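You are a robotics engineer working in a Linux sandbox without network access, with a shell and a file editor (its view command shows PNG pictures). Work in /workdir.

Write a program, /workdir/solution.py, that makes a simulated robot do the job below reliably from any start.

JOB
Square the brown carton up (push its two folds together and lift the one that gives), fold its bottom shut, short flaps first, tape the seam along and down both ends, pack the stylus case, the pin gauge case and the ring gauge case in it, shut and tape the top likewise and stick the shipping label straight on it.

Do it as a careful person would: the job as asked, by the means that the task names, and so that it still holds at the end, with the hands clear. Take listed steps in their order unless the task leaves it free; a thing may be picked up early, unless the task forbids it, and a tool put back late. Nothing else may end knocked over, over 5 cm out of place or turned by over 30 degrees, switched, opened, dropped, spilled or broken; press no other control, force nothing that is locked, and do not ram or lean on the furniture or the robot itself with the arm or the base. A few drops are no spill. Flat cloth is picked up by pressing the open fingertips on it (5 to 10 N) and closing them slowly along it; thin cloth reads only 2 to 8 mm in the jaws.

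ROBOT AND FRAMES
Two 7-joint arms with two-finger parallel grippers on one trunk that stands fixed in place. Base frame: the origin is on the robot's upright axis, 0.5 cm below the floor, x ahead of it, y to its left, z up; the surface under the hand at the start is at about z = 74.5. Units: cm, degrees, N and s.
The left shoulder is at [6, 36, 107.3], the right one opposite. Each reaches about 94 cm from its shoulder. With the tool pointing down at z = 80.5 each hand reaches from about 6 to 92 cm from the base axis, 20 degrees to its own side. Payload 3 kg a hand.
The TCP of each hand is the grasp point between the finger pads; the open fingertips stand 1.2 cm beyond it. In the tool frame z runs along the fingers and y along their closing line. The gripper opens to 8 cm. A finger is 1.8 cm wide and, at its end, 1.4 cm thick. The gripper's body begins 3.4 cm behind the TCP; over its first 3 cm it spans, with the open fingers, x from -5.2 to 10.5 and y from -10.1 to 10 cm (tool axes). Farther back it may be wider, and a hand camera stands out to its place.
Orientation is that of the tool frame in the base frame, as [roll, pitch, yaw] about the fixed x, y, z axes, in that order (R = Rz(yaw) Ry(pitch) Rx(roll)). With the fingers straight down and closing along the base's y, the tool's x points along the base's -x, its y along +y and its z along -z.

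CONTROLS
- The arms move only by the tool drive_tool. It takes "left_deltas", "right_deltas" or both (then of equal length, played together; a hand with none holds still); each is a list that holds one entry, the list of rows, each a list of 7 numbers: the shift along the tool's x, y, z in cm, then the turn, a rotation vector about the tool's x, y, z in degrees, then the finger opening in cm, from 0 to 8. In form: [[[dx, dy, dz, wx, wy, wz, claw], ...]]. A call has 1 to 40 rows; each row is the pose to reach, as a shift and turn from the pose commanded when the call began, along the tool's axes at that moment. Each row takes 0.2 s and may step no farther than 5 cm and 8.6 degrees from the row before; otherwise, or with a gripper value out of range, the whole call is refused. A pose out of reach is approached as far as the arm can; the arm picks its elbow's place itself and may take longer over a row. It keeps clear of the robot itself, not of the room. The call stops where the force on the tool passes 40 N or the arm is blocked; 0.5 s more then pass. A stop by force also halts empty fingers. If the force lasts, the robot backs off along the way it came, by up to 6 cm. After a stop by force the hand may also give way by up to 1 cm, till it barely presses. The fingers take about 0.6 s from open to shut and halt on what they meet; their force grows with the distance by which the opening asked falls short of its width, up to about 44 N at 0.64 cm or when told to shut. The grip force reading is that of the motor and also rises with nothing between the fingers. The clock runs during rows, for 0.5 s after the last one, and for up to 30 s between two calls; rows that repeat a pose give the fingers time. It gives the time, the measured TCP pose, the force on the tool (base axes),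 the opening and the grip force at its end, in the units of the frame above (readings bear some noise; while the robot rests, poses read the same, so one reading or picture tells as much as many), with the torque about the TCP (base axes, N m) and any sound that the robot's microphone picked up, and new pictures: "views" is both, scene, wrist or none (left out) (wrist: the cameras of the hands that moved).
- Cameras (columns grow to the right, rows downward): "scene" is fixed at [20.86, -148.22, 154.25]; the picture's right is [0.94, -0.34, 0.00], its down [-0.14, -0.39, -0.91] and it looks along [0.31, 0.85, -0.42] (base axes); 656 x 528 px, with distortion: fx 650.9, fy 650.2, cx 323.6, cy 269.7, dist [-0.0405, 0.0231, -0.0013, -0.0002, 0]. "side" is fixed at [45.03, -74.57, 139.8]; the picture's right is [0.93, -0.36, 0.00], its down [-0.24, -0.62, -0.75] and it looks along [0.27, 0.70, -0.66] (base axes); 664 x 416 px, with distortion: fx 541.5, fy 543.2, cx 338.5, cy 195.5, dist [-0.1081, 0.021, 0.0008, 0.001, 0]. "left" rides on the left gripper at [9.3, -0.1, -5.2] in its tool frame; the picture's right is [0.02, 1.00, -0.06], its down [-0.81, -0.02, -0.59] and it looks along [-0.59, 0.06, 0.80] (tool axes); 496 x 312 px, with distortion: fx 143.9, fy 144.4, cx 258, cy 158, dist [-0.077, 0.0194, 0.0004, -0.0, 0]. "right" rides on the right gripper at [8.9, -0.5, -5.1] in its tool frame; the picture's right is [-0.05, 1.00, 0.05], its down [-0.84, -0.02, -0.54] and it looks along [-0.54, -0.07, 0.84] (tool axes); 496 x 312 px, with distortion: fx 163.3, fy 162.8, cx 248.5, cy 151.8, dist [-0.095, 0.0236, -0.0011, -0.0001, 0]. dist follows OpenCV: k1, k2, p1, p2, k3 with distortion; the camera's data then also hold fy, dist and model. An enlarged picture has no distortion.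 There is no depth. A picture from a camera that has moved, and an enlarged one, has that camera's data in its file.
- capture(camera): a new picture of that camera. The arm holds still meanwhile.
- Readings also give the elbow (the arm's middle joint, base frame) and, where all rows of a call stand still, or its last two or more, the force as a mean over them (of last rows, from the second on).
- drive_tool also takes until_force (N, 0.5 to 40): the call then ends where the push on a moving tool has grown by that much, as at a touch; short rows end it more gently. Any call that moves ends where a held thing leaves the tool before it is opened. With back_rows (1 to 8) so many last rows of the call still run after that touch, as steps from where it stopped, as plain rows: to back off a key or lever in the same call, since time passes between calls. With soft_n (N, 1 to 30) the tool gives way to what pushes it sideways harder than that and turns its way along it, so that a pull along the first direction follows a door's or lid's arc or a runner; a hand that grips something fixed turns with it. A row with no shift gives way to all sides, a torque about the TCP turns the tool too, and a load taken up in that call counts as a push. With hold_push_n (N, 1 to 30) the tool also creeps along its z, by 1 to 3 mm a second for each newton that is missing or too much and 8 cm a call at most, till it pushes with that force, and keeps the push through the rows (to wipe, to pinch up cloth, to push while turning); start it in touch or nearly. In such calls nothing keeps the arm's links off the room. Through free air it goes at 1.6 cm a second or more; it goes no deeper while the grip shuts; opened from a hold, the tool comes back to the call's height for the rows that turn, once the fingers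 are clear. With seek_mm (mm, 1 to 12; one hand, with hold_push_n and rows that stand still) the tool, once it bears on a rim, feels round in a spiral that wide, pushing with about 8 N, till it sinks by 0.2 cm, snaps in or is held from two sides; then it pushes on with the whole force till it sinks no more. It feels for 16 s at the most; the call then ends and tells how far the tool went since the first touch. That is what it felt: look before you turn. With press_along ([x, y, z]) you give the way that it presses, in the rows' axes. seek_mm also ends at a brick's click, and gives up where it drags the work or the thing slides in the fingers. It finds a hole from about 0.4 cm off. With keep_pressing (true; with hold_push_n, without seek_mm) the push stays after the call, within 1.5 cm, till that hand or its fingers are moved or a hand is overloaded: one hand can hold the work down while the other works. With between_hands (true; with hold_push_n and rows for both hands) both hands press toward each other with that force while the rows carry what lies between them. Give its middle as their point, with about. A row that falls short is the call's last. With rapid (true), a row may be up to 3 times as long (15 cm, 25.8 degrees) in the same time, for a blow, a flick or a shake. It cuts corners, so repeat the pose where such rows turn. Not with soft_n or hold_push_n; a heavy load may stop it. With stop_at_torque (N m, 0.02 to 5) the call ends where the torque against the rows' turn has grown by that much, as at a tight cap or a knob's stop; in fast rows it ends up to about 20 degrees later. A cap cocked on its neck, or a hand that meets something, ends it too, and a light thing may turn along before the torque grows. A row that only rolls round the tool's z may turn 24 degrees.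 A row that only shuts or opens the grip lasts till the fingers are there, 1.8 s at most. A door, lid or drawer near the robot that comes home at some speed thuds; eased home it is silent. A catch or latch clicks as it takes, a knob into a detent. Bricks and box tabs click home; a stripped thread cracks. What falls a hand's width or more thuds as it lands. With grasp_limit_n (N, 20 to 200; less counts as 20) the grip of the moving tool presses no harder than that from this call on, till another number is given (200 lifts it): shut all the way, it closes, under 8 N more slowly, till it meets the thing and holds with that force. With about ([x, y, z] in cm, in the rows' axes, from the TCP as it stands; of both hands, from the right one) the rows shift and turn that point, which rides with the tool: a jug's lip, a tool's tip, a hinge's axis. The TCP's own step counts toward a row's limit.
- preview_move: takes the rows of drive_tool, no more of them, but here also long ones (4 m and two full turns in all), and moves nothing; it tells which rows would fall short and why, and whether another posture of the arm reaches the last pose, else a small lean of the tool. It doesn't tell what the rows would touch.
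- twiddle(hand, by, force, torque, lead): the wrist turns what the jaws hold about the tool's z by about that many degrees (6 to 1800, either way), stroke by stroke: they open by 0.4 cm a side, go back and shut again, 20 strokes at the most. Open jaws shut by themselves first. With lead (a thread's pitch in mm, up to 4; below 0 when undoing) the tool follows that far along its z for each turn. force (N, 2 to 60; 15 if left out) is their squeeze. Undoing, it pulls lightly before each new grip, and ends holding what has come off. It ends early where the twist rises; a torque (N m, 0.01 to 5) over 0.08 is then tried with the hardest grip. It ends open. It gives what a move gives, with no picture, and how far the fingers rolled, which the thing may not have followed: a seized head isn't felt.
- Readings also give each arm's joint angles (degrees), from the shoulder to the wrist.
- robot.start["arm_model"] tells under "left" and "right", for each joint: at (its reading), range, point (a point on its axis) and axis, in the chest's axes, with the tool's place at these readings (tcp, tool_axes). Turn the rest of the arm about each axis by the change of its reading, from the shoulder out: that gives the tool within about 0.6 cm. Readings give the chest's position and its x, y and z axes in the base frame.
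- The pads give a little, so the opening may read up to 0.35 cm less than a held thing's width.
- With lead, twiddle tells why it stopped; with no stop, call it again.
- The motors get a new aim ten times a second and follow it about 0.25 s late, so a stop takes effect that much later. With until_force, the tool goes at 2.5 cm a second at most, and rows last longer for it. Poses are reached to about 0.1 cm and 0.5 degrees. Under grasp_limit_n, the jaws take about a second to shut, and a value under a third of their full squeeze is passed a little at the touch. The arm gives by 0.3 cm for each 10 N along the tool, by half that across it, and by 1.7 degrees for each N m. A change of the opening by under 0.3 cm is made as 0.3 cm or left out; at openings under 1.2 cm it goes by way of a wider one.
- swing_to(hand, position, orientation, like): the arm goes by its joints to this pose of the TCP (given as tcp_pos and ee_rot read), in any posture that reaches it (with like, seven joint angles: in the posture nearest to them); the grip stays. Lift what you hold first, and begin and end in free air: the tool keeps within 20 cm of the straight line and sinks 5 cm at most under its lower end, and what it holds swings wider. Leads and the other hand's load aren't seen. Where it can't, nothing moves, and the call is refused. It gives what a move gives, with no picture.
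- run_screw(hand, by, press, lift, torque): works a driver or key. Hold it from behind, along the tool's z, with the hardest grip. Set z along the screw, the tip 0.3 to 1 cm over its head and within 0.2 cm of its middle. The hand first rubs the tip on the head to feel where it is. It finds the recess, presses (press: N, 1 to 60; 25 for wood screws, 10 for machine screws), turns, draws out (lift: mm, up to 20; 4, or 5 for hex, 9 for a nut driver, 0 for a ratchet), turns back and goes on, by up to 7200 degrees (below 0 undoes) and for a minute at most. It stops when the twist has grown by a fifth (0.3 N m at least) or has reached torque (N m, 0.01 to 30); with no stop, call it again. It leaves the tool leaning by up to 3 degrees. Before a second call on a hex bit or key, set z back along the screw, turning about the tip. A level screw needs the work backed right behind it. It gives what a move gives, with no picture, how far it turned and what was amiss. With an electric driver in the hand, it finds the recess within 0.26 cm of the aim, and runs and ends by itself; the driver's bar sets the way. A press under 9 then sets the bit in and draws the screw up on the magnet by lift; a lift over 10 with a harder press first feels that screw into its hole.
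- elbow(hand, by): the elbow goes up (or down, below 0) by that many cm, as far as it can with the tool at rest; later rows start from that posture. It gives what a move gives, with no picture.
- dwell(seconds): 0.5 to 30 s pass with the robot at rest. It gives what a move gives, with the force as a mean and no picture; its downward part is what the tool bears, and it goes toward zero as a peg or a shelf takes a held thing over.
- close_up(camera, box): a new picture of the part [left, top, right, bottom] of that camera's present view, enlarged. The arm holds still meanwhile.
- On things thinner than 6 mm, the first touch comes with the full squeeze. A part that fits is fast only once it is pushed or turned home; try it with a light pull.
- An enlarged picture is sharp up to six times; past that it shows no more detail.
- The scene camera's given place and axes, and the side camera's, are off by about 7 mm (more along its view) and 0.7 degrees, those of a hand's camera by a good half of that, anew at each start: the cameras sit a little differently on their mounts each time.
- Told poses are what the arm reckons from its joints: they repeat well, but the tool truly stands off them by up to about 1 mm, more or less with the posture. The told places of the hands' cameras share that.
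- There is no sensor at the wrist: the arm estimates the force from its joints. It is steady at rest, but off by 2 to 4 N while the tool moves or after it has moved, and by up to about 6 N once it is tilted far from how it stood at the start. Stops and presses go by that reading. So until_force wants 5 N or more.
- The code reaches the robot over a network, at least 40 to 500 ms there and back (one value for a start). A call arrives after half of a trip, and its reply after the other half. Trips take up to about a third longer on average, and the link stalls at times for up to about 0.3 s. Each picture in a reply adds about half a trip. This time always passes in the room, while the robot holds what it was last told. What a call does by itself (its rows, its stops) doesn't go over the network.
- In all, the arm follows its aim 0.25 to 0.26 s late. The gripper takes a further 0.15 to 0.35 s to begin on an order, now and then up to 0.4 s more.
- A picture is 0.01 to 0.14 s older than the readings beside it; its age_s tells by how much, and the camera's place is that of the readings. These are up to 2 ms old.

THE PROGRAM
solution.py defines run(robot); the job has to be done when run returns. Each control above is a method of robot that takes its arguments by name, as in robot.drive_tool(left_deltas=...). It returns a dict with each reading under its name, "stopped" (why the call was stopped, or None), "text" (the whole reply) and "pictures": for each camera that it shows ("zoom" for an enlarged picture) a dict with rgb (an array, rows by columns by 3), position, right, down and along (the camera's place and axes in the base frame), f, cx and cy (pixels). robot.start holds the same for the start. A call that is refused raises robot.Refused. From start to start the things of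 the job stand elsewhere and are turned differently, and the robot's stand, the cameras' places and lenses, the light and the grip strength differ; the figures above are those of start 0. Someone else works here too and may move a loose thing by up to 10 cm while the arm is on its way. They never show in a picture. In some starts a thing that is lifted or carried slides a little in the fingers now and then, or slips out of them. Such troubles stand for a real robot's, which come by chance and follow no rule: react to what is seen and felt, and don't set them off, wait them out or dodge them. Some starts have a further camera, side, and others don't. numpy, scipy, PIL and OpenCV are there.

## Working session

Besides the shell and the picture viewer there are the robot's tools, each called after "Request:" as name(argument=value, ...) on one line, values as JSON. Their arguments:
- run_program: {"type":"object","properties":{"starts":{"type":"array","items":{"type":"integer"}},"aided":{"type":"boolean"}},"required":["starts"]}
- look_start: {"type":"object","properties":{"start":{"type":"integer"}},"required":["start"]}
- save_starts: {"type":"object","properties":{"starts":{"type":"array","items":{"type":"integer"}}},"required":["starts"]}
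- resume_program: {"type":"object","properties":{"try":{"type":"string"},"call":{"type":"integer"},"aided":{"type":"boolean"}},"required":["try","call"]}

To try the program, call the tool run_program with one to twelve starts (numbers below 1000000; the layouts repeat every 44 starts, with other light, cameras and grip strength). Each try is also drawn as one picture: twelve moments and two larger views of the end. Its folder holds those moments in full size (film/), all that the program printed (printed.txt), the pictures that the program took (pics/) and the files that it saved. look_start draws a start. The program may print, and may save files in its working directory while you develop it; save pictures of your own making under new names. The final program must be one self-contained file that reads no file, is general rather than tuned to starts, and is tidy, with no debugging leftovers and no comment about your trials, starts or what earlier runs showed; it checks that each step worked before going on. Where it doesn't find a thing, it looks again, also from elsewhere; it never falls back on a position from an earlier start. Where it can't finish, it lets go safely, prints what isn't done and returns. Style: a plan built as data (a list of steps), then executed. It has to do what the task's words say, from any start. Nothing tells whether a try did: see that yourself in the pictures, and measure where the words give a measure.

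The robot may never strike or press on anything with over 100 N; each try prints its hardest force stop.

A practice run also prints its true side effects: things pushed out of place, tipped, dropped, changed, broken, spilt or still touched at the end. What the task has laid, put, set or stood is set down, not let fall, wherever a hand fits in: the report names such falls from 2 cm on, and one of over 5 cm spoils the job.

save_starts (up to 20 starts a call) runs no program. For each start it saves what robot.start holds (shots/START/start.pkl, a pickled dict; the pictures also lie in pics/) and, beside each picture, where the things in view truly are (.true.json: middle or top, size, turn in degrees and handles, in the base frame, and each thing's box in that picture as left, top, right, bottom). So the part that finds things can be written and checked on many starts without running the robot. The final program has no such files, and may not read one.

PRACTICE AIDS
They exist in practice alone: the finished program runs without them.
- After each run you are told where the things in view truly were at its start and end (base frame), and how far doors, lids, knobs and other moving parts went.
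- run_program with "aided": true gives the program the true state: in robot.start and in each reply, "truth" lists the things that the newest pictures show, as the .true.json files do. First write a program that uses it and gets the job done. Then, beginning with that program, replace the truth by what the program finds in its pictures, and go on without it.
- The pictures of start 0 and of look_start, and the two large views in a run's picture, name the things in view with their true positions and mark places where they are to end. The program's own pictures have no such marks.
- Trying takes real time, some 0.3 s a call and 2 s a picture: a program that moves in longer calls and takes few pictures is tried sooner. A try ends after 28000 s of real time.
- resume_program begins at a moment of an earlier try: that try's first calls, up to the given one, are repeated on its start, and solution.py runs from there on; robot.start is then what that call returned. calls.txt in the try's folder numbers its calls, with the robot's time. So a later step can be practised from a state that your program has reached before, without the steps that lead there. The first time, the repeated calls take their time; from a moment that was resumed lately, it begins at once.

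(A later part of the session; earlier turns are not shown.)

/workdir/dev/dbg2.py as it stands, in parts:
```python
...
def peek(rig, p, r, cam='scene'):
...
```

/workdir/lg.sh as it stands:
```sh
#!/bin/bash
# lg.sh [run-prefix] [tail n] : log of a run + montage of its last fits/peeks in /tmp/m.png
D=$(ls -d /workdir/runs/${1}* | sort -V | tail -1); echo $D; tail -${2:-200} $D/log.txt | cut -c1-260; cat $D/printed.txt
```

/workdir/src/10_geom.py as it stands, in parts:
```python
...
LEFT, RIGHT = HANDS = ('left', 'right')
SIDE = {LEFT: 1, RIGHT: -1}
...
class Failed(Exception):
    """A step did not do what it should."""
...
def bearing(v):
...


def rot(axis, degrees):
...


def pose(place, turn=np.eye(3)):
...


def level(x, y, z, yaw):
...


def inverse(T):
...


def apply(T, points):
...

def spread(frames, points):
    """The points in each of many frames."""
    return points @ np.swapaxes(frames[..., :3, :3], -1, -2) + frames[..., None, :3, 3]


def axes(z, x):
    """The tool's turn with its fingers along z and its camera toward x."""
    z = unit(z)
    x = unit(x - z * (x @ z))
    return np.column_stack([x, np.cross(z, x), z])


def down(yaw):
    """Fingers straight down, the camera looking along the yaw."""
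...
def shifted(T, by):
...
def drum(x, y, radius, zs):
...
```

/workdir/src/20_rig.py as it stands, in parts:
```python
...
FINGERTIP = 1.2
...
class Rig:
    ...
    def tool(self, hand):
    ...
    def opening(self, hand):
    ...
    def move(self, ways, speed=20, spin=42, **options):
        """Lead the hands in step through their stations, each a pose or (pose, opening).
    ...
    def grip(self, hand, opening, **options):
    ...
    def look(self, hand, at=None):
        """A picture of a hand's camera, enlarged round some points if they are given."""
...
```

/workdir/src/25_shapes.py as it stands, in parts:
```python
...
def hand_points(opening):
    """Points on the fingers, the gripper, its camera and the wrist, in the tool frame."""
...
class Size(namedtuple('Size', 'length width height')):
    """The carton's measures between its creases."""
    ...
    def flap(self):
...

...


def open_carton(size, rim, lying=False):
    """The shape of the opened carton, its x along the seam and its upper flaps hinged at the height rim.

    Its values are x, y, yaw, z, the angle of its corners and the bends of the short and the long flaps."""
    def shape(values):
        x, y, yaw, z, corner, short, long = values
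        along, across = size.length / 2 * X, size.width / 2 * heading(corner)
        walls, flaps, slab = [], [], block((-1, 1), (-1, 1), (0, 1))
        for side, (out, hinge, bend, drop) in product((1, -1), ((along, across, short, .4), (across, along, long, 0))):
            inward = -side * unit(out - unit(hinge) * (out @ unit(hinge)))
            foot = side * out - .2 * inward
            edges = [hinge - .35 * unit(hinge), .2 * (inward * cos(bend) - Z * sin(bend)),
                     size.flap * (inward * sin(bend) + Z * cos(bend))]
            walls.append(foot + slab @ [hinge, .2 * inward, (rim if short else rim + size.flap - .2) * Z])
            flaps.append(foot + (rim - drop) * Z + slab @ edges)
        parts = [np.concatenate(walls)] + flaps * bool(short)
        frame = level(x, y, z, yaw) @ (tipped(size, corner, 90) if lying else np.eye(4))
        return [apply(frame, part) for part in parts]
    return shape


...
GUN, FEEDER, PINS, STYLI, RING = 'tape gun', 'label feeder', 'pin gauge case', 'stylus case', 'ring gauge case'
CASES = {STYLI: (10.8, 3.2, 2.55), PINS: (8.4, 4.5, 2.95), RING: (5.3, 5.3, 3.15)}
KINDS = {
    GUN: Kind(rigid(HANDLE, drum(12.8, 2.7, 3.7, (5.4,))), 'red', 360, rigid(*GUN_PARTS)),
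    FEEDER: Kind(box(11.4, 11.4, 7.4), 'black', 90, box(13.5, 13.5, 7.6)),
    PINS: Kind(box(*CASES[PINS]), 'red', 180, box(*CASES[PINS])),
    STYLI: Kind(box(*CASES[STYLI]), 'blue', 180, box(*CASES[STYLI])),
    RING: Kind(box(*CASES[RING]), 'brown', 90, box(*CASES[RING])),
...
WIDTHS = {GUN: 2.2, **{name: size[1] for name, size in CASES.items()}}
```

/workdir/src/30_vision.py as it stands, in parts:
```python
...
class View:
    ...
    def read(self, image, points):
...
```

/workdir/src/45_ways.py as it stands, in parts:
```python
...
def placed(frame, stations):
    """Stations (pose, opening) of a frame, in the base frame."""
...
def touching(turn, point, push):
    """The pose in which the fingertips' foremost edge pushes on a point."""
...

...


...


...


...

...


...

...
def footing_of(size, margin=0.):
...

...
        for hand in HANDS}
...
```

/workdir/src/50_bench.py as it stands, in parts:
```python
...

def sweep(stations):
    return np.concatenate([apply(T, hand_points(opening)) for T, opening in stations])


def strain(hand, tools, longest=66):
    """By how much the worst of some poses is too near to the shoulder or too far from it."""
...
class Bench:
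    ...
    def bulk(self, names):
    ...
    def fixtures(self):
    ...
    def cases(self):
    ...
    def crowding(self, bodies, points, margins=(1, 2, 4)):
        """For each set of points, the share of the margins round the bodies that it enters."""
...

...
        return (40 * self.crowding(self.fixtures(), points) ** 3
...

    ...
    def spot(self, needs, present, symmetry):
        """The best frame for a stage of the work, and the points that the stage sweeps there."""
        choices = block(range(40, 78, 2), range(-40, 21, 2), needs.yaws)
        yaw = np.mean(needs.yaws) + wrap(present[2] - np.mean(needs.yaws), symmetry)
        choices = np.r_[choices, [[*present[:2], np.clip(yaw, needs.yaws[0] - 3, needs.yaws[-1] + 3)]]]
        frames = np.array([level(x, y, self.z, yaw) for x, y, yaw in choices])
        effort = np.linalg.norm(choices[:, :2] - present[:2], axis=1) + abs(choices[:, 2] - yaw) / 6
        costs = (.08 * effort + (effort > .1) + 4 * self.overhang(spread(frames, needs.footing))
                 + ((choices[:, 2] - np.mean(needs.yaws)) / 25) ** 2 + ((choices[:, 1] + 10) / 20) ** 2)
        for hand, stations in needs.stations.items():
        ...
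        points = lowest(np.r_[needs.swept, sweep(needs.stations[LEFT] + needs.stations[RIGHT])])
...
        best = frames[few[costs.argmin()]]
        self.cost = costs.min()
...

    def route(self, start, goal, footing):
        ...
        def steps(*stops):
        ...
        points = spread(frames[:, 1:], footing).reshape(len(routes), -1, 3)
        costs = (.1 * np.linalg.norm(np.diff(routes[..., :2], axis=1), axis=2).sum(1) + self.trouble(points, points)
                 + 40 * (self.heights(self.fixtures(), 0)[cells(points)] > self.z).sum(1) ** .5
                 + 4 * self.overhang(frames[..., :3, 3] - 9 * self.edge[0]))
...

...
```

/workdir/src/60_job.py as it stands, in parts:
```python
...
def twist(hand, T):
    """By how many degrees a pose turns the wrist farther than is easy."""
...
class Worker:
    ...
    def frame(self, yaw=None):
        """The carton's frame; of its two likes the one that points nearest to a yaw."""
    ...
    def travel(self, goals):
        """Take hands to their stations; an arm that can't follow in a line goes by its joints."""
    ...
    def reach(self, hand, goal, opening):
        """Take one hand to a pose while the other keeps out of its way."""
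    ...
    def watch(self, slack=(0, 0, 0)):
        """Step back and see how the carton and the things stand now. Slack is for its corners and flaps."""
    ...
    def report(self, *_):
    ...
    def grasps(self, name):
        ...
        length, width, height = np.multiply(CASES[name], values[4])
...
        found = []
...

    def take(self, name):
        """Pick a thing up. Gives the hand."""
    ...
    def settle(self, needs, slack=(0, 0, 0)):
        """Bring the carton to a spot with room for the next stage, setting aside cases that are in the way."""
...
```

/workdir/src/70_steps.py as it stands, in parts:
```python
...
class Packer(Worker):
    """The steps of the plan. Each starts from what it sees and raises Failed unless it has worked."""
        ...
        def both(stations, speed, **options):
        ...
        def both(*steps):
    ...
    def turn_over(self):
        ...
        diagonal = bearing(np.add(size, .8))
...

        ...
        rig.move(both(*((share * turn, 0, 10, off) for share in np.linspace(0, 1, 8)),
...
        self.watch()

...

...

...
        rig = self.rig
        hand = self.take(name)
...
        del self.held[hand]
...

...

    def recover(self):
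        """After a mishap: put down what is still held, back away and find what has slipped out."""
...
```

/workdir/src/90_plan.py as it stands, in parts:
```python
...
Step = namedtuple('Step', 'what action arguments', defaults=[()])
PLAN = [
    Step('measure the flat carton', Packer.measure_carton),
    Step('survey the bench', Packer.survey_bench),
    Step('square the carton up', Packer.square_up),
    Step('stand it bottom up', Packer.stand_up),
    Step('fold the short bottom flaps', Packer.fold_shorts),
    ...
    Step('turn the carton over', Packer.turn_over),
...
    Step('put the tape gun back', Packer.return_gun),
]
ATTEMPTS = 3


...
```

```bash
cd /workdir && python3 - <<'E'
p='src/45_ways.py'; s=open(p).read()
a=s.index('# What a stage of the work needs')
s=s[:a]+'''def top_flap(size, hand, long):
    """The frame of the hinge of the short or long top flap that a hand works on; its x points outward."""
    outward = SIDE[hand] * (-Y if long else X)
    return pose((size[long] / 2 + .2) * outward + (size.height + .4 * long - .2) * Z, rot(Z, bearing(outward)))


def spread_flap(size, hand, long, flare, off=0.):
    """The fingertips inside a top flap, bending it outward."""
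    push, _, along = rot(Y, flare).T
    point = (size.flap - 1.8) * along - (.2 + off) * push
    return top_flap(size, hand, long) @ touching(rot(Y, 20) @ down(180), point, push), 5


def gather_flap(size, hand, long, flare, off=0.):
    """Nearly upright fingers on the edge of a spread flap. From beneath they would lift the carton instead."""
    lean, overlap = np.interp(flare, (-25, 10, 40, 75), (22, 8, 8, 22)), np.interp(flare, (30, 70), (1.5, 2.3))
    turn = rot(Y, lean) @ down(180)
    edge = size.flap * rot(Y, flare)[:, 2] - overlap * rot(Y, min(flare, lean))[:, 2] + (.2 + off) * X
    return top_flap(size, hand, long) @ pose(edge - turn @ [-.9, 0, FINGERTIP], turn), 5


def berths(size, name, scale, grasp):
    """The two poses, facing either way, in which a hand brings a case nearest to its place on the carton's floor.

    The cases lie across the carton in a row. The gripper is too long to enter, but tilted it dips in with one end."""
    gap = min((size.length - scale * sum(WIDTHS[case] for case in CASES) - 1) / 2, 3)
    length, width, height = np.multiply(CASES[name], scale)
    end = size.length / 2 - gap - width / 2
    x = {STYLI: end, PINS: -end, RING: scale * (WIDTHS[PINS] - WIDTHS[STYLI]) / 2}[name]
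    points = np.r_[apply(grasp, hand_points(width + .7)), KINDS[name].shape(np.array([0, 0, 0, 0, scale]))[0]]
    across = np.linspace(-1, 1, 5) * max((size.width - length) / 2 - 1.2, 0)
    for yaw in (90, -90):
        frames = np.array([pose([x, y, 0], rot(X, hang) @ rot(Y, roll) @ rot(Z, yaw))
                           for y, hang, roll in product(across, range(-33, 34, 3), range(-21, 22, 3))])
        swept = spread(frames, points)
        out = abs(swept[..., :2]) - np.divide(size[:2], 2) + .2
        below = np.where(out > 0, size.height + np.array([0, .4]) + .1 * np.minimum(out, size.flap), FLOOR).max(-1)
        lifts = (below - swept[..., 2]).max(1)
        yield shifted(frames[lifts.argmin()], lifts.min() * Z) @ grasp


'''+s[a:]
s=s.replace('''# What a stage of the work needs: the hands' stations, the points that loads sweep and those on the bench.
Needs = namedtuple('Needs', 'stations swept footing yaws')''','''# What a stage of the work needs: the hands' stations, the points that loads sweep, those that have to be on the
# bench, the carton's yaws, and further points where no case may lie.
Needs = namedtuple('Needs', 'stations swept footing yaws room', defaults=[np.zeros((1, 3))])''')
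s+='''

def needs_to_pack(size):
    stations = {hand: [station for long in (0, 1) for station in (
        spread_flap(size, hand, long, 0), spread_flap(size, hand, long, 140), gather_flap(size, hand, long, 80, 2))]
        for hand in HANDS}
    stations[LEFT] += [(pose([x, 0, 18], down(90)), 0) for x in (-8, 8)]
    room = np.concatenate([drum(x, 0, size.width + 5, (0,)) for x in (-3, 3)] + [footing_of(size, 5)])
    return Needs(stations, footing_of(size, 5), footing_of(size, 2), range(114, 151, 6), room)
'''
open(p,'w').write(s)

p='src/25_shapes.py'; s=open(p).read()
s=s.replace('''def open_carton(''','''FLOOR = .75  # the height of the carton's floor on its two layers of flaps


def open_carton(''')
open(p,'w').write(s)

p='src/50_bench.py'; s=open(p).read()
a=s.index('def spread('); b=s.index('def sweep(')
sp=s[a:b]; s=s[:a]+s[b:]
s=s.replace('''    def trouble(self, points):
        """What it costs to sweep each set of points: fixtures must stay clear, cases would have to be set aside."""
        return (40 * self.crowding(self.fixtures(), points) ** 3
                + sum(4 * self.crowding(self.bulk([name]), points, (2, 2, 2, 4)) for name in self.cases()))''','''    def trouble(self, points, room):
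        """What it costs to sweep each set of points: fixtures must stay clear, cases in the room have to be set aside."""
        return (40 * self.crowding(self.fixtures(), points) ** 3
                + sum(4 * self.crowding(self.bulk([name]), room, (2, 2, 2, 4)) for name in self.cases()))''')
s=s.replace('''        few = np.argsort(costs)[:1500]
        costs = costs[few] + self.trouble(spread(frames[few], points))''','''        few, room = np.argsort(costs)[:1500], np.r_[points, needs.room]
        costs = costs[few] + self.trouble(spread(frames[few], points), spread(frames[few], room))''')
s=s.replace("return best, apply(best, points)","return best, apply(best, room)")
s=s.replace("+ self.trouble(points)\n","+ self.trouble(points, points)\n")
open(p,'w').write(s)
p='src/10_geom.py'; s=open(p).read()
s=s.replace('def axes(',sp+'def axes(');open(p,'w').write(s)

p='src/70_steps.py'; s=open(p).read()
s=s.replace('''        turn = 85 - diagonal - self.carton[2]''','''        turn = 90 - diagonal - self.carton[2]''')
s=s.replace('''                      *((turn, roll, 10, off) for roll in range(10, 181, 10)),
                      *((turn - back, 180, 10 - back / 2, off) for back in (5, 10, 15))), 6, 25)
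        rig.move(both((turn - 15, 180, 0, off)), 2.5)
        rig.move(both((turn - 15, 180, 0, 3.5)), 4)
        self.rim, self.carton[2], self.carton[4:] = size.height + .2, 70 + diagonal, (90, 0, 0)''','''                      *((turn, roll, 10, off) for roll in range(10, 181, 10)), (turn, 180, 2, off)), 6, 25)
        rig.move(both((turn, 180, 0, off)), 2.5)
        rig.move(both((turn, 180, 0, 3.5)), 4)
        self.rim, self.carton[2], self.carton[4:] = size.height + .2, 90 + diagonal, (90, 0, 0)''')
a=s.index('    def pack('); b=s.index('    def recover(')
s=s[:a]+'''    def bend_top(self, station, long, steps):
        """Take both hands through their stations on two facing top flaps."""
        ways = placed(self.frame(135), {hand: [station(self.size, hand, long, *step) for step in steps] for hand in HANDS})
        self.travel({hand: way[0] for hand, way in ways.items()})
        self.rig.move(ways, 6)

    def spread_top(self):
        """Bend the top flaps wide open, so that a hand gets deep enough to set the cases down."""
        self.settle(needs_to_pack(self.size))
        for long in (0, 1):
            self.bend_top(spread_flap, long, [(0, 1.5), *((flare, 0) for flare in (*range(0, 141, 10), 140, 125, 110)), (90, .5), (70, 1)])
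        self.carton[5:] = -75
        self.watch((0, 15, 15))
        if self.carton[5:].max() > -55:
            raise Failed('the top flaps have not stayed open')

    def pack(self, name):
        """Lower a case into the carton until it or the hand touches."""
        rig = self.rig
        hand = self.take(name)
        goals = self.frame(135) @ list(berths(self.size, name, self.homes[name][4], self.held[hand].grasp))
        goal = min(goals, key=lambda T: twist(hand, T) + strain(hand, shifted(T, 12 * Z)[None], 55))
        self.reach(hand, shifted(goal, 9 * Z), 0)
        rig.move({hand: shifted(goal, -.4 * Z)}, 2.5, until_force=7)
        self.report('berth', rig.tool(hand)[2, 3] - goal[2, 3], (rig.tool(hand) @ inverse(self.held[hand].grasp))[2] - [0, 0, 0, self.bench.z + FLOOR], None, [])
        peek(rig, self.carton[[0,1,3]] + 10*Z, 16); rig.look(hand) # dev
        if rig.tool(hand)[2, 3] > goal[2, 3] + 1.2:
            raise Failed(f'the {name} does not go in')
        rig.grip(hand, rig.opening(hand) + .9)
        del self.held[hand]
        rig.shift(hand, 7 * Z, 6)
        self.watch((0, 10, 10))

    def gather_top(self):
        """Bend the top flaps upright again."""
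        for long in (0, 1):
            self.bend_top(gather_flap, long, [(78, 2), *((flare, 0) for flare in (*range(78, -31, -9), -30)), (0, 1.5)])
        self.carton[5:] = -1
        self.watch((0, 15, 15))
        if abs(self.carton[5:]).max() > 20:
            raise Failed('the top flaps do not stand upright')

'''+s[b:]
open(p,'w').write(s)

p='src/60_job.py'; s=open(p).read()
s=s.replace('''        shifts = (0,) if name == RING else (0, length / 4, -length / 4)
        forms = list(product(range(0, 360, KINDS[name].symmetry), range(-45, 21, 5), (0, -12, 12), shifts))
        grasps = [pose([shift, 0, height - .6 + abs(roll) / 30], rot(Z, yaw) @ rot(X, roll) @ rot(Y, -pitch) @ down(0))
                  for yaw, pitch, roll, shift in forms]
        awkward = np.array([abs(pitch) / 20 + abs(roll) / 4 + abs(shift) / 2 for _, pitch, roll, shift in forms])''','''        forms = list(product(range(0, 360, KINDS[name].symmetry), range(-45, 21, 5), (0, -12, 12), (-.22, 0, .22)))
        grasps = [level(0, 0, height - .45 + abs(roll) / 30, yaw) @ pose(share * length * X, rot(X, roll) @ rot(Y, -pitch) @ down(0))
                  for yaw, pitch, roll, share in forms]
        awkward = np.array([abs(pitch) / 20 + abs(roll) / 4 + 3 * (share + .22) for _, pitch, roll, share in forms])''')
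open(p,'w').write(s)

p='src/90_plan.py'; s=open(p).read()
a=s.index("    Step('pack the stylus"); b=s.index("]\nATTEMPTS")
s=s[:a]+'''    Step('spread the top flaps', Packer.spread_top),
    Step('pack the stylus case', Packer.pack, (STYLI,)),
    Step('pack the pin gauge case', Packer.pack, (PINS,)),
    Step('pack the ring gauge case', Packer.pack, (RING,)),
    Step('raise the top flaps', Packer.gather_top),
    Step('fold the short top flaps', Packer.fold_shorts),
    Step('fold the long top flaps', Packer.fold_longs),
    Step('tape the top', Packer.tape_seam),
    Step('put the tape gun back', Packer.return_gun),
'''+s[b:]
open(p,'w').write(s)
E
./build.py from=070:8 last=14
```

```text
resume /workdir/runs/070_start2 call 139
```

Request:
resume_program(try="070_start2", call=139, aided=true)

```text
start 2: the program ran to its end; ended at 586 s after 94 calls; force stops 1, the hardest at 52 N; side effects: parcel right top is still touched; parcel front top is still touched; picture: runs/081_start2/film.png
truly, at the start (base frame, cm): brown carton middle [64.6, -13.0, 75.0], turned -87.0 degrees; stylus case middle [64.8, 15.0, 76.2], turned -15.0 degrees; brown carton inside top [60.2, -13.2, 82.4], turned -87.0 degrees; pin gauge case middle [62.2, 3.1, 76.4], turned -134.0 degrees; ring gauge case middle [76.2, 5.6, 76.5], turned -95.0 degrees; shipping label middle [86.7, 12.5, 82.4], turned -100.0 degrees; brown carton back bottom flap middle [56.6, -27.9, 75.9], turned to 0.0 degrees (shut 90.0, open 0.0); brown carton right bottom flap middle [57.2, -30.5, 75.3], turned to -0.0 degrees (shut 90.0, open 0.0); brown carton back wall middle [65.3, -27.4, 75.9], turned to 178.0 degrees (shut 90.0, open 0.0); brown carton right wall middle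 [65.5, -30.1, 75.3], turned to 2.0 degrees (shut 90.0, open 0.0); brown carton front bottom flap middle [55.9, -13.5, 75.0], turned to 0.0 degrees (shut 90.0, open 0.0); brown carton left bottom flap middle [56.1, -10.8, 75.7], turned to 0.0 degrees (shut 90.0, open 0.0); brown carton back top flap middle [74.0, -27.0, 75.9], turned to 0.0 degrees (shut 90.0, open 0.0); brown carton right top flap middle [73.8, -29.6, 75.3], turned to -0.0 degrees (shut 90.0, open 0.0); brown carton left wall middle [64.5, -10.4, 75.7], turned to 2.0 degrees (shut 90.0, open 0.0); brown carton front top flap middle [73.3, -12.6, 75.0], turned to 0.0 degrees (shut 90.0, open 0.0)
truly, at the end (base frame, cm): brown carton middle [61.6, -7.5, 80.1], turned -53.0 degrees; stylus case middle [52.0, -7.6, 76.9], turned -147.0 degrees; brown carton inside top [55.7, -11.9, 75.6], turned -53.0 degrees; pin gauge case middle [57.0, -16.7, 77.1], turned 33.0 degrees; ring gauge case middle [52.5, -13.1, 77.1], turned 126.0 degrees; shipping label middle [86.7, 12.5, 82.4], turned -100.0 degrees; brown carton front top flap middle [61.6, -7.6, 88.8], turned to 1.4 degrees (shut 90.0, open 0.0); brown carton back top flap middle [46.6, -17.9, 86.3], turned to -70.4 degrees (shut 90.0, open 0.0); brown carton left top flap middle [49.7, -3.9, 88.4], turned to 4.3 degrees (shut 90.0, open 0.0); brown carton right top flap middle [60.2, -17.8, 87.5], turned to 39.7 degrees (shut 90.0, open 0.0); brown carton back wall middle [49.4, -15.9, 80.1], turned to 87.7 degrees (shut 90.0, open 0.0); brown carton left wall middle [49.5, -3.7, 80.1], turned to 92.3 degrees (shut 90.0, open 0.0); brown carton right wall middle [61.5, -19.8, 80.1], turned to 92.3 degrees (shut 90.0, open 0.0); brown carton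 back bottom flap middle [52.4, -13.7, 75.0], turned to 90.0 degrees (shut 90.0, open 0.0); brown carton front bottom flap middle [58.7, -9.7, 75.0], turned to 90.0 degrees (shut 90.0, open 0.0); brown carton left bottom flap middle [51.6, -6.7, 75.4], turned to 89.7 degrees (shut 90.0, open 0.0)
truly, parts that move: brown carton back bottom flap turns from 90 (shut) to 0 (open) degrees: 0 at the start, 0 to 90.3 on the way, 90 at the end; brown carton right bottom flap turns from 90 (shut) to 0 (open) degrees: -0 at the start, -0 to 90 on the way, 89.7 at the end; brown carton back wall turns from 90 (shut) to 0 (open) degrees: 178 at the start, 87.7 to 178 on the way, 87.7 at the end; brown carton right wall turns from 90 (shut) to 0 (open) degrees: 2 at the start, 2 to 92.3 on the way, 92.3 at the end; brown carton front bottom flap turns from 90 (shut) to 0 (open) degrees: 0 at the start, 0 to 90.3 on the way, 90 at the end; brown carton left bottom flap turns from 90 (shut) to 0 (open) degrees: 0 at the start, 0 to 90 on the way, 89.7 at the end; brown carton back top flap turns from 90 (shut) to 0 (open) degrees: 0 at the start, -101 to 1.2 on the way, -70.4 at the end; brown carton right top flap turns from 90 (shut) to 0 (open) degrees: -0 at the start, -70.6 to 39.7 on the way, 39.7 at the end
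```

```bash
cd /workdir && ./lg.sh 0 110 | sed -E 's/ [a-z]{2}=(90|89)//g; s/ r:\[ 3[78][^]]*\] e=[0-9.]+ F=[^]]*\] g=0.0//' | tail -n +10
```

```text
   carton 0.76 55.37 -21.57 125.83 74.86 90.00 0.00 0.00
== 9 spread the top flaps (call 148)
   spot 8.52 54.00 -12.00 150.00 
#149 t=389.1 l:[61.1 1.8 86.5] e=0.07 F=[0 0 1] g=8.0 
   pin gauge case 0.79 62.15 3.11 45.77 74.86 1.03 | true [62.2, 3.1, 76.4] -134.0 
   pin gauge case 1.00 62.18 3.17 45.74 74.86 1.03 | true [62.2, 3.1, 76.4] -134.0 
#152 t=391.6 l:[60.8 1.8 81.4] e=0.05 F=[ 0 -0 -1] g=7.6 
#153 t=393.9 l:[60.8 1.8 77.5] e=0.07 F=[-0 0 0] g=7.6 
#154 t=396.1 l:[60.8 1.8 77.5] e=0.07 F=[ 0 -0 0] g=4.7 
#155 t=397.7 l:[60.8 1.8 83.4] e=0.06 F=[-1 0 -2] g=4.7 
#156 t=403.4 l:[54 31.5 80.4] e=0.20 F=[ 0 -1 -2] g=4.7  
#157 t=405.9 l:[54.1 31.5 77.5] e=0.23 F=[-1 -0 -2] g=4.7  TOUCH
#158 t=407.6 l:[54 31.5 77.5] e=0.01 F=[-1 -0 -1] g=7.5  
#159 t=408.8 l:[54 31.5 83.4] e=0.12 F=[-0 0 -1] g=7.5  
#160 t=413.0 l:[ 37.8 6.6 115 ] e=0.27 F=[-1 0 0] g=0.0 
   carton 0.76 55.38 -21.60 125.72 74.86 90.00 0.00 0.00
   spot 4.52 54.00 -12.00 150.00 
#163 t=418.3 r:[ 49.4 -26.1 95.1] e=0.16 F=[-1 2 1] g=4.0 l:[ 37.9 16.6 114.9] e=0.23 F=[-1 1 -0] g=0.0 
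#164 t=419.8 r:[ 49.4 -26 91.1] e=0.16 F=[-0 1 -1] g=4.0 
#165 t=421.6 r:[ 49.4 -26.1 91.1] e=0.16 F=[-1 1 -0] g=0.3 
#166 t=427.5 r:[ 50.3 -18.6 91.1] e=0.18 F=[-1 0 2] g=0.3 
#167 t=429.3 r:[ 50.3 -18.6 91.1] e=0.16 F=[-0 1 2] g=4.0 
#168 t=430.6 r:[ 50.3 -18.5 96.1] e=0.15 F=[-0 2 -0] g=4.0 
#169 t=433.4 
   carton 0.89 53.88 -12.14 149.63 74.86 90.00 0.00 0.00 | true [53.8, -12.0, 75.6] -30.0
   spot 2.86 53.88 -12.14 149.63 
#172 t=439.9 l:[47 -8.1 91.5] e=0.27 F=[-0 0 0] g=5.0 r:[ 60.6 -16.1 91.2] e=0.10 F=[-1 1 1] g=5.0 
#173 t=446.4 l:[41.3 -4.7 89.1] e=0.23 F=[-0 1 0] g=5.0 r:[ 66.4 -19.6 88.9] e=0.20 F=[-1 0 1] g=5.0 lt=-69 rt=-71 
#174 t=450.4 l:[56.3 -7.6 91.9] e=0.22 F=[ 0 -0 0] g=5.0 r:[ 51.2 -16.7 91.7] e=0.16 F=[1 2 1] g=5.0 lt=-69 rt=-71 
#175 t=457.0 l:[59.7 -1.9 89.4] e=0.20 F=[-0 0 0] g=5.0 r:[ 48 -22.5 89.4] e=0.18 F=[0 2 1] g=5.0 bt=-71 ft=-69 lt=-69 rt=-70 
#176 t=460.6 l:[ 37.9 16 115 ] e=0.24 F=[-1 -1 0] g=0.0 bt=-71 ft=-69 lt=-69 
   carton 0.86 53.83 -12.22 149.52 74.86 90.00 -66.88 -68.82 | true [53.7, -12.1, 75.6] -30.0 bt=-71 ft=-69 lt=-69
== 10 pack the stylus case (call 178)
#179 t=465.8 l:[62.6 15.9 86.1] e=0.10 F=[ 1 -0 1] g=8.0 ft=-69 lt=-69 
   stylus case 0.58 64.71 15.04 164.37 74.86 1.04 | true [64.8, 15.0, 76.2] -15.0 
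   stylus case 1.00 64.88 15.05 164.62 74.86 1.04 | true [64.8, 15.0, 76.2] -15.0 
#182 t=468.3 l:[62.4 15.7 81.1] e=0.10 F=[ 0 1 -1] g=6.3 ft=-69 lt=-69 
#183 t=470.6 l:[62.3 15.7 77.2] e=0.15 F=[0 1 0] g=6.3 ft=-69 lt=-69 
#184 t=472.6 l:[62.3 15.7 77.2] e=0.15 F=[0 1 0] g=3.3 ft=-69 lt=-69 
#185 t=474.2 l:[62.3 15.8 83.1] e=0.15 F=[-0 1 -0] g=3.3 ft=-69 lt=-69 
#186 t=480.5 l:[50.6 -7.7 89.4] e=0.24 F=[-0 -1 -0] g=3.3 bt=-71 ft=-69 lt=-69 
#187 t=485.3 l:[50.6 -7.8 80.3] e=0.47 F=[ 1 -1 -1] g=3.3 bt=-71 ft=-69 lt=-69 TOUCH
   berth 0.04 0.25 0.30 0.92 1.99 
#191 t=488.2 l:[50.6 -7.8 80.3] e=0.00 F=[ 1 -0 -2] g=4.2 bt=-71 ft=-69 lt=-69 
#192 t=490.2 l:[50.6 -7.8 87.3] e=0.04 F=[ 1 -2 -1] g=4.2 bt=-71 ft=-69 lt=-69 
#193 t=494.0 l:[ 38 15.9 114.8] e=0.12 F=[-0 1 -1] g=0.0 bt=-71 ft=-69 lt=-69 
#194 t=499.2 swing left [ 30. -43.   1. 150.   2.  57.  -4.]
   carton 0.86 53.83 -12.22 149.51 74.86 90.00 -66.51 -68.63 | true [53.7, -12.1, 75.6] -30.0 bt=-71 ft=-69 lt=-69
== 11 pack the pin gauge case (call 196)
#197 t=504.5 l:[54.3 31.4 86.5] e=0.18 F=[ 0 -0 0] g=8.0 bt=-71 ft=-69 lt=-69 
   pin gauge case 0.80 55.79 31.97 14.21 74.86 1.02 | true [55.9, 32.0, 76.4] -166.0 
   pin gauge case 1.00 55.96 32.05 13.73 74.86 1.03 | true [55.9, 32.0, 76.4] -166.0 
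#200 t=506.9 l:[54.2 31.5 81.5] e=0.19 F=[ 0 -1 0] g=7.6 bt=-71 ft=-69 lt=-69 
#201 t=509.3 l:[54.2 31.5 77.5] e=0.18 F=[1 1 0] g=7.6 bt=-71 ft=-69 lt=-69 
#202 t=511.0 l:[54.2 31.5 77.4] e=0.16 F=[1 1 0] g=4.7 bt=-71 ft=-69 lt=-69 
#203 t=512.6 l:[54.2 31.5 83.4] e=0.14 F=[-1 0 -3] g=4.7 bt=-71 ft=-69 lt=-69 
#204 t=519.7 l:[ 57.2 -14.7 89.1] e=0.14 F=[-1 1 -2] g=4.7 bt=-71 ft=-69 lt=-69 rt=-70 
#205 t=524.5 l:[ 57.2 -14.7 80 ] e=0.42 F=[-1 1 -1] g=4.7 bt=-71 ft=-69 lt=-69 rt=-70 TOUCH
   berth -0.02 -0.20 0.30 0.93 1.58 
#208 t=527.0 l:[ 57.2 -14.7 80 ] e=0.02 F=[-1 1 0] g=5.6 bt=-71 ft=-69 rt=-70 
#209 t=529.0 l:[ 57.2 -14.7 87 ] e=0.08 F=[-0 0 1] g=5.6 bt=-71 ft=-69 rt=-70 
#210 t=532.8 l:[ 37.9 15.8 114.8] e=0.10 F=[-0 0 1] g=0.0 bt=-71 ft=-69 lt=-69 
   carton 0.87 53.83 -12.21 149.45 74.86 90.00 -66.98 -68.57 | true [53.7, -12.1, 75.6] -30.0 bt=-71 ft=-69 lt=-69
== 12 pack the ring gauge case (call 212)
#213 t=538.1 l:[75.2 5.6 86.7] e=0.04 F=[ 0 -0 -0] g=8.0 ft=-69 rt=-70 
   ring gauge case 0.72 76.09 5.64 84.58 74.86 1.04 | true [76.2, 5.6, 76.5] -95.0 
   ring gauge case 1.00 76.20 5.67 84.54 74.86 1.04 | true [76.2, 5.6, 76.5] -95.0 
#216 t=540.5 l:[75.1 5.8 81.8] e=0.15 F=[ 0 0 -0] g=8.0 ft=-69 rt=-70 
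#217 t=542.9 l:[75.1 5.7 77.8] e=0.16 F=[-1 -0 0] g=8.0 ft=-69 rt=-70 
#218 t=544.7 l:[75.1 5.8 77.7] e=0.13 F=[-1 0 0] g=5.6 ft=-69 rt=-70 
#219 t=546.2 l:[75.1 5.8 83.8] e=0.10 F=[ 1 1 -3] g=5.6 ft=-69 lt=-69 rt=-70 
#220 t=552.3 l:[ 52.2 -13.6 90.3] e=0.08 F=[-0 0 -2] g=5.6 bt=-71 ft=-69 lt=-69 rt=-70 
#221 t=556.9 l:[ 52.3 -13.5 81.1] e=0.18 F=[-0 -1 1] g=5.6 bt=-71 ft=-69 lt=-69 rt=-70 
   berth -0.24 -0.00 -0.01 1.00 2.69 
#224 t=559.4 l:[ 52.3 -13.5 81.1] e=0.16 F=[ 0 -0 4] g=6.5 bt=-71 ft=-69 lt=-69 
#225 t=561.4 l:[ 52.2 -13.6 88 ] e=0.05 F=[ 1 -1 -1] g=6.5 bt=-71 ft=-69 lt=-69 rt=-70 
#226 t=565.2 l:[ 38 15.8 114.8] e=0.07 F=[-1 -0 -0] g=0.0 bt=-71 ft=-69 lt=-69 
   carton 0.84 53.81 -12.18 149.47 74.86 90.00 -66.09 -68.54 | true [53.7, -12.1, 75.6] -30.0 bt=-71 ft=-69 lt=-69
== 13 raise the top flaps (call 228)
#229 t=571.2 l:[36.8 -2 84.6] e=0.11 F=[-1 -0 1] g=5.0 r:[ 70.9 -22.2 84.8] e=0.10 F=[-1 2 1] g=5.0 ft=-69 lt=-69 rt=-70 
#230 t=576.8 l:[42.8 -5.6 91.4] e=0.10 F=[0 1 0] g=5.0 r:[ 64.8 -18.7 91.4] e=0.04 F=[-1 1 2] g=5.0 bt=-71 ft=-69 lt=4 rt=3 
#231 t=580.6 l:[62.6 2.6 85.2] e=0.12 F=[ 0 -0 1] g=5.0 r:[ 45 -27 85.2] e=0.06 F=[-2 -0 0] g=5.0 bt=-101 ft=-69 lt=4 rt=3 
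#232 t=585.2 l:[59 -4.1 91.7] e=0.77 F=[ 4 3 -1] g=5.0 r:[ 50 -19.4 90.8] e=2.35 F=[-3 -4 0] g=5.0 bt=-70 lt=4 lw=92 rt=40 rw=92 stopped in row 20 (right hand): the force on the tool passed its limit at 52 N (the readings are from after the s
!! Failed('stopped in row 20 (right hand): the force on the tool passed its limit at 52 N (the readings are from after the stop); the commanded pose is now the measured one') ['gather_top:1656', 'bend_top:1624', 'move:206', 'drive:1745']
```

```bash
cd /workdir && wc -l src/*.py && cat src/10_geom.py src/20_rig.py
```

```text
  123 src/10_geom.py
  131 src/20_rig.py
  116 src/25_shapes.py
  213 src/30_vision.py
  141 src/40_find.py
  214 src/45_ways.py
  107 src/50_bench.py
  339 src/60_job.py
  291 src/70_steps.py
   49 src/90_plan.py
 1724 total
"""Square up a carton, shut and tape its bottom, pack three cases, shut and tape its top and label it.

The job is the list PLAN at the end of this file. Units are cm, degrees, N and s; poses are 4 x 4 matrices
in the base frame.
"""
from collections import namedtuple
from copy import copy
from itertools import product

import cv2
import numpy as np
from scipy import ndimage
from scipy.spatial.transform import Rotation

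X, Y, Z = np.eye(3)
LEFT, RIGHT = HANDS = ('left', 'right')
SIDE = {LEFT: 1, RIGHT: -1}
OTHER = {LEFT: RIGHT, RIGHT: LEFT}


class Failed(Exception):
    """A step did not do what it should."""


class OutOfReach(Failed):
    """An arm could not follow its way."""


# ---------------------------------------------------------------- geometry

def sin(degrees):
    return np.sin(np.radians(degrees))


def cos(degrees):
    return np.cos(np.radians(degrees))


def wrap(degrees, period=360):
    return (degrees + period / 2) % period - period / 2


def ramp(value, zero, one):
    return np.clip((value - zero) / (one - zero), 0, 1)


def unit(v):
    return np.asarray(v, float) / np.linalg.norm(v)


def heading(yaw):
    return np.array([cos(yaw), sin(yaw), 0.])


def bearing(v):
    return np.degrees(np.arctan2(v[1], v[0]))


def rot(axis, degrees):
    return cv2.Rodrigues(unit(axis) * np.radians(degrees))[0]


def pose(place, turn=np.eye(3)):
    T = np.eye(4)
    T[:3, :3], T[:3, 3] = turn, place
    return T


def level(x, y, z, yaw):
    return pose([x, y, z], rot(Z, yaw))


def inverse(T):
    return pose(-T[:3, :3].T @ T[:3, 3], T[:3, :3].T)


def apply(T, points):
    return np.asarray(points, float) @ T[:3, :3].T + T[:3, 3]


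def spread(frames, points):
    """The points in each of many frames."""
    return points @ np.swapaxes(frames[..., :3, :3], -1, -2) + frames[..., None, :3, 3]


def axes(z, x):
    """The tool's turn with its fingers along z and its camera toward x."""
    z = unit(z)
    x = unit(x - z * (x @ z))
    return np.column_stack([x, np.cross(z, x), z])


def down(yaw):
    """Fingers straight down, the camera looking along the yaw."""
    return axes(-Z, -heading(yaw))


def leaning(toward, lean):
    """Fingers tipped out of the vertical toward a level direction, the camera on the upper side."""
    return axes(toward * sin(lean) - Z * cos(lean), toward * cos(lean) + Z * sin(lean))


def shifted(T, by):
    return pose(T[:3, 3] + by, T[:3, :3])


def apart(A, B):
    """The distance and the angle between two poses."""
    turn = np.clip((np.trace(A[:3, :3].T @ B[:3, :3]) - 1) / 2, -1, 1)
    return np.linalg.norm(A[:3, 3] - B[:3, 3]), np.degrees(np.arccos(turn))


def blend(A, B, share):
    turn = cv2.Rodrigues(A[:3, :3].T @ B[:3, :3])[0]
    return pose(A[:3, 3] + share * (B[:3, 3] - A[:3, 3]), A[:3, :3] @ cv2.Rodrigues(share * turn)[0])


def block(xs, ys, zs):
    return np.array(list(product(xs, ys, zs)), float)


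def drum(x, y, radius, zs):
    return np.array([[x + radius * cos(a), y + radius * sin(a), z] for a in range(0, 360, 18) for z in zs])


# ---------------------------------------------------------------- the robot

FINGERTIP = 1.2
SHOULDER = {hand: np.array([6, 36 * SIDE[hand], 107.3]) for hand in HANDS}
POSTURE = [0., 0., 0., 120., 0., 60., 0.]


def stretch(hand, tools):
    """How far the wrist is from the shoulder, for one tool pose or many."""
    along = tools[..., :3, 2]
    arm = tools[..., :3, 3] - 20.7 * along - SHOULDER[hand]
    return np.hypot((arm * along).sum(-1), np.linalg.norm(np.cross(arm, along), axis=-1) - 8.8)


def within(hand, T, longest):
    """A pose, drawn toward the shoulder until the arm is stretched no farther than that."""
    options = np.array([shifted(T, -by * heading(bearing(T[:3, 3] - SHOULDER[hand]))) for by in range(30)])
    return options[np.maximum(stretch(hand, options), longest).argmin()]


def rows(start, way):
    """A list of (pose, opening) as the rows that the robot takes."""
    steps = [(inverse(start) @ T, opening) for T, opening in way]
    return [[[float(v) for v in (*D[:3, 3], *Rotation.from_matrix(D[:3, :3]).as_rotvec(degrees=True), opening)]
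             for D, opening in steps]]


class Rig:
    """The two hands and their cameras, driven by poses."""

    def __init__(self, robot):
        self.robot, self.reading, self.heard = robot, robot.start, ''
        self.aim = {hand: self.tool(hand) for hand in HANDS}
        self.claw = {hand: 8. for hand in HANDS}
        self.eyes = {hand: {'mount': np.zeros(6)} for hand in HANDS}

    def tool(self, hand):
        turn = Rotation.from_euler('xyz', self.reading[hand + '_ee_rot'], degrees=True)
        return pose(self.reading[hand + '_tcp_pos'], turn.as_matrix())

    def force(self, hand):
        return np.array(self.reading[hand + '_contact_force'])

    def squeeze(self):
        """How hard the hands press toward each other."""
        return (self.force(LEFT) - self.force(RIGHT)) @ unit((self.tool(LEFT) - self.tool(RIGHT))[:3, 3]) / 2

    def opening(self, hand):
        return self.reading[hand + '_finger_gap']

    def call(self, control, **arguments):
        try:
            reply = getattr(self.robot, control)(**arguments)
        except self.robot.Refused as refusal:
            raise Failed(f'{control} was refused: {refusal}') from None
        if 'left_tcp_pos' in reply:
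            self.reading = reply
            self.heard += ' '.join(line for line in reply['text'].splitlines() if line.startswith('heard'))
        return reply

    def move(self, ways, speed=20, spin=42, **options):
        """Lead the hands in step through their stations, each a pose or (pose, opening).

        Speed is in cm/s and spin in degrees/s. Tells whether a touch that was asked for ended the move."""
        ways = {hand: way if isinstance(way, list) else [way] for hand, way in ways.items()}
        paths = {hand: [(self.aim[hand], self.claw[hand])] for hand in ways}
        for k in range(max(map(len, ways.values()))):
            legs = {}
            for hand, way in ways.items():
                start, opening = paths[hand][-1]
                goal = way[min(k, len(way) - 1)]
                legs[hand] = (start, *goal) if isinstance(goal, tuple) else (start, goal, opening)
            seconds = max(np.divide(apart(start, goal), (speed, spin)).max() for start, goal, _ in legs.values())
            count = max(int(np.ceil(seconds / .2)), 1)
            for hand, (start, goal, opening) in legs.items():
                paths[hand] += [(blend(start, goal, (n + 1) / count), opening) for n in range(count)]
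        paths = {hand: path[1:] for hand, path in paths.items()}
        while all(paths.values()):
            count = min([40] + [k for hand, path in paths.items() for k, (T, _) in enumerate(path[:40])
                                if apart(self.aim[hand], T)[1] > 165])
            if self.drive({hand: path[:count] for hand, path in paths.items()}, options):
                return True
            paths = {hand: path[count:] for hand, path in paths.items()}
        return False

    def drive(self, paths, options):
        deltas = {hand + '_deltas': rows(self.aim[hand], path) for hand, path in paths.items()}
        reply = self.call('drive_tool', **deltas, **options)
        stopped, short = reply['stopped'], False
        for hand, path in paths.items():
            self.aim[hand], self.claw[hand] = path[-1]
            distance, angle = apart(self.aim[hand], self.tool(hand))
            beyond = f'{hand} hand out of reach' in reply['text']
            short |= beyond and (distance > 1.2 or angle > 6)
            if stopped or (distance > .35 or angle > 1.5) and (beyond or np.linalg.norm(self.force(hand)) < 4):
                self.aim[hand] = self.tool(hand)
        if stopped and 'as was asked' not in stopped:
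            raise Failed(stopped)
        if short and not stopped:
            raise OutOfReach('a pose is out of reach')
        return bool(stopped)

    def shift(self, hand, by, speed=20, **options):
        return self.move({hand: shifted(self.aim[hand], by)}, speed, **options)

    def grip(self, hand, opening, **options):
        self.move({hand: [(self.aim[hand], opening)] * 3}, **options)
        return self.opening(hand)

    def swing(self, hand, T):
        """Go to a pose by the joints, into the arm's easiest posture."""
        self.call('swing_to', hand=hand, position=T[:3, 3].tolist(), like=POSTURE,
                  orientation=Rotation.from_matrix(T[:3, :3]).as_euler('xyz', degrees=True).tolist())
        self.aim[hand] = self.tool(hand)

    def look(self, hand, at=None):
        """A picture of a hand's camera, enlarged round some points if they are given."""
        eye, tool = self.eyes[hand], self.tool(hand)
        if at is None:
            picture = self.call('capture', camera=hand)['pictures'][hand]
            eye['last'] = View(picture, self.tool(hand), self.opening(hand), eye)
            return eye['last']
        last = eye['last']
        pixels = last.pixels(last.flat(apply(last.tool @ inverse(tool), at)))
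        size = np.array(last.clear.shape[::-1])
        half = size * np.clip((np.ptp(pixels, axis=0) / size).max() * .75, 1 / 12, 1 / 2)
        middle = np.clip((pixels.min(0) + pixels.max(0)) / 2, half, size - half)
        box = np.r_[middle - half, middle + half].round().astype(int).tolist()
        return View(self.call('close_up', camera=hand, box=box)['pictures']['zoom'], tool, self.opening(hand), eye)
```

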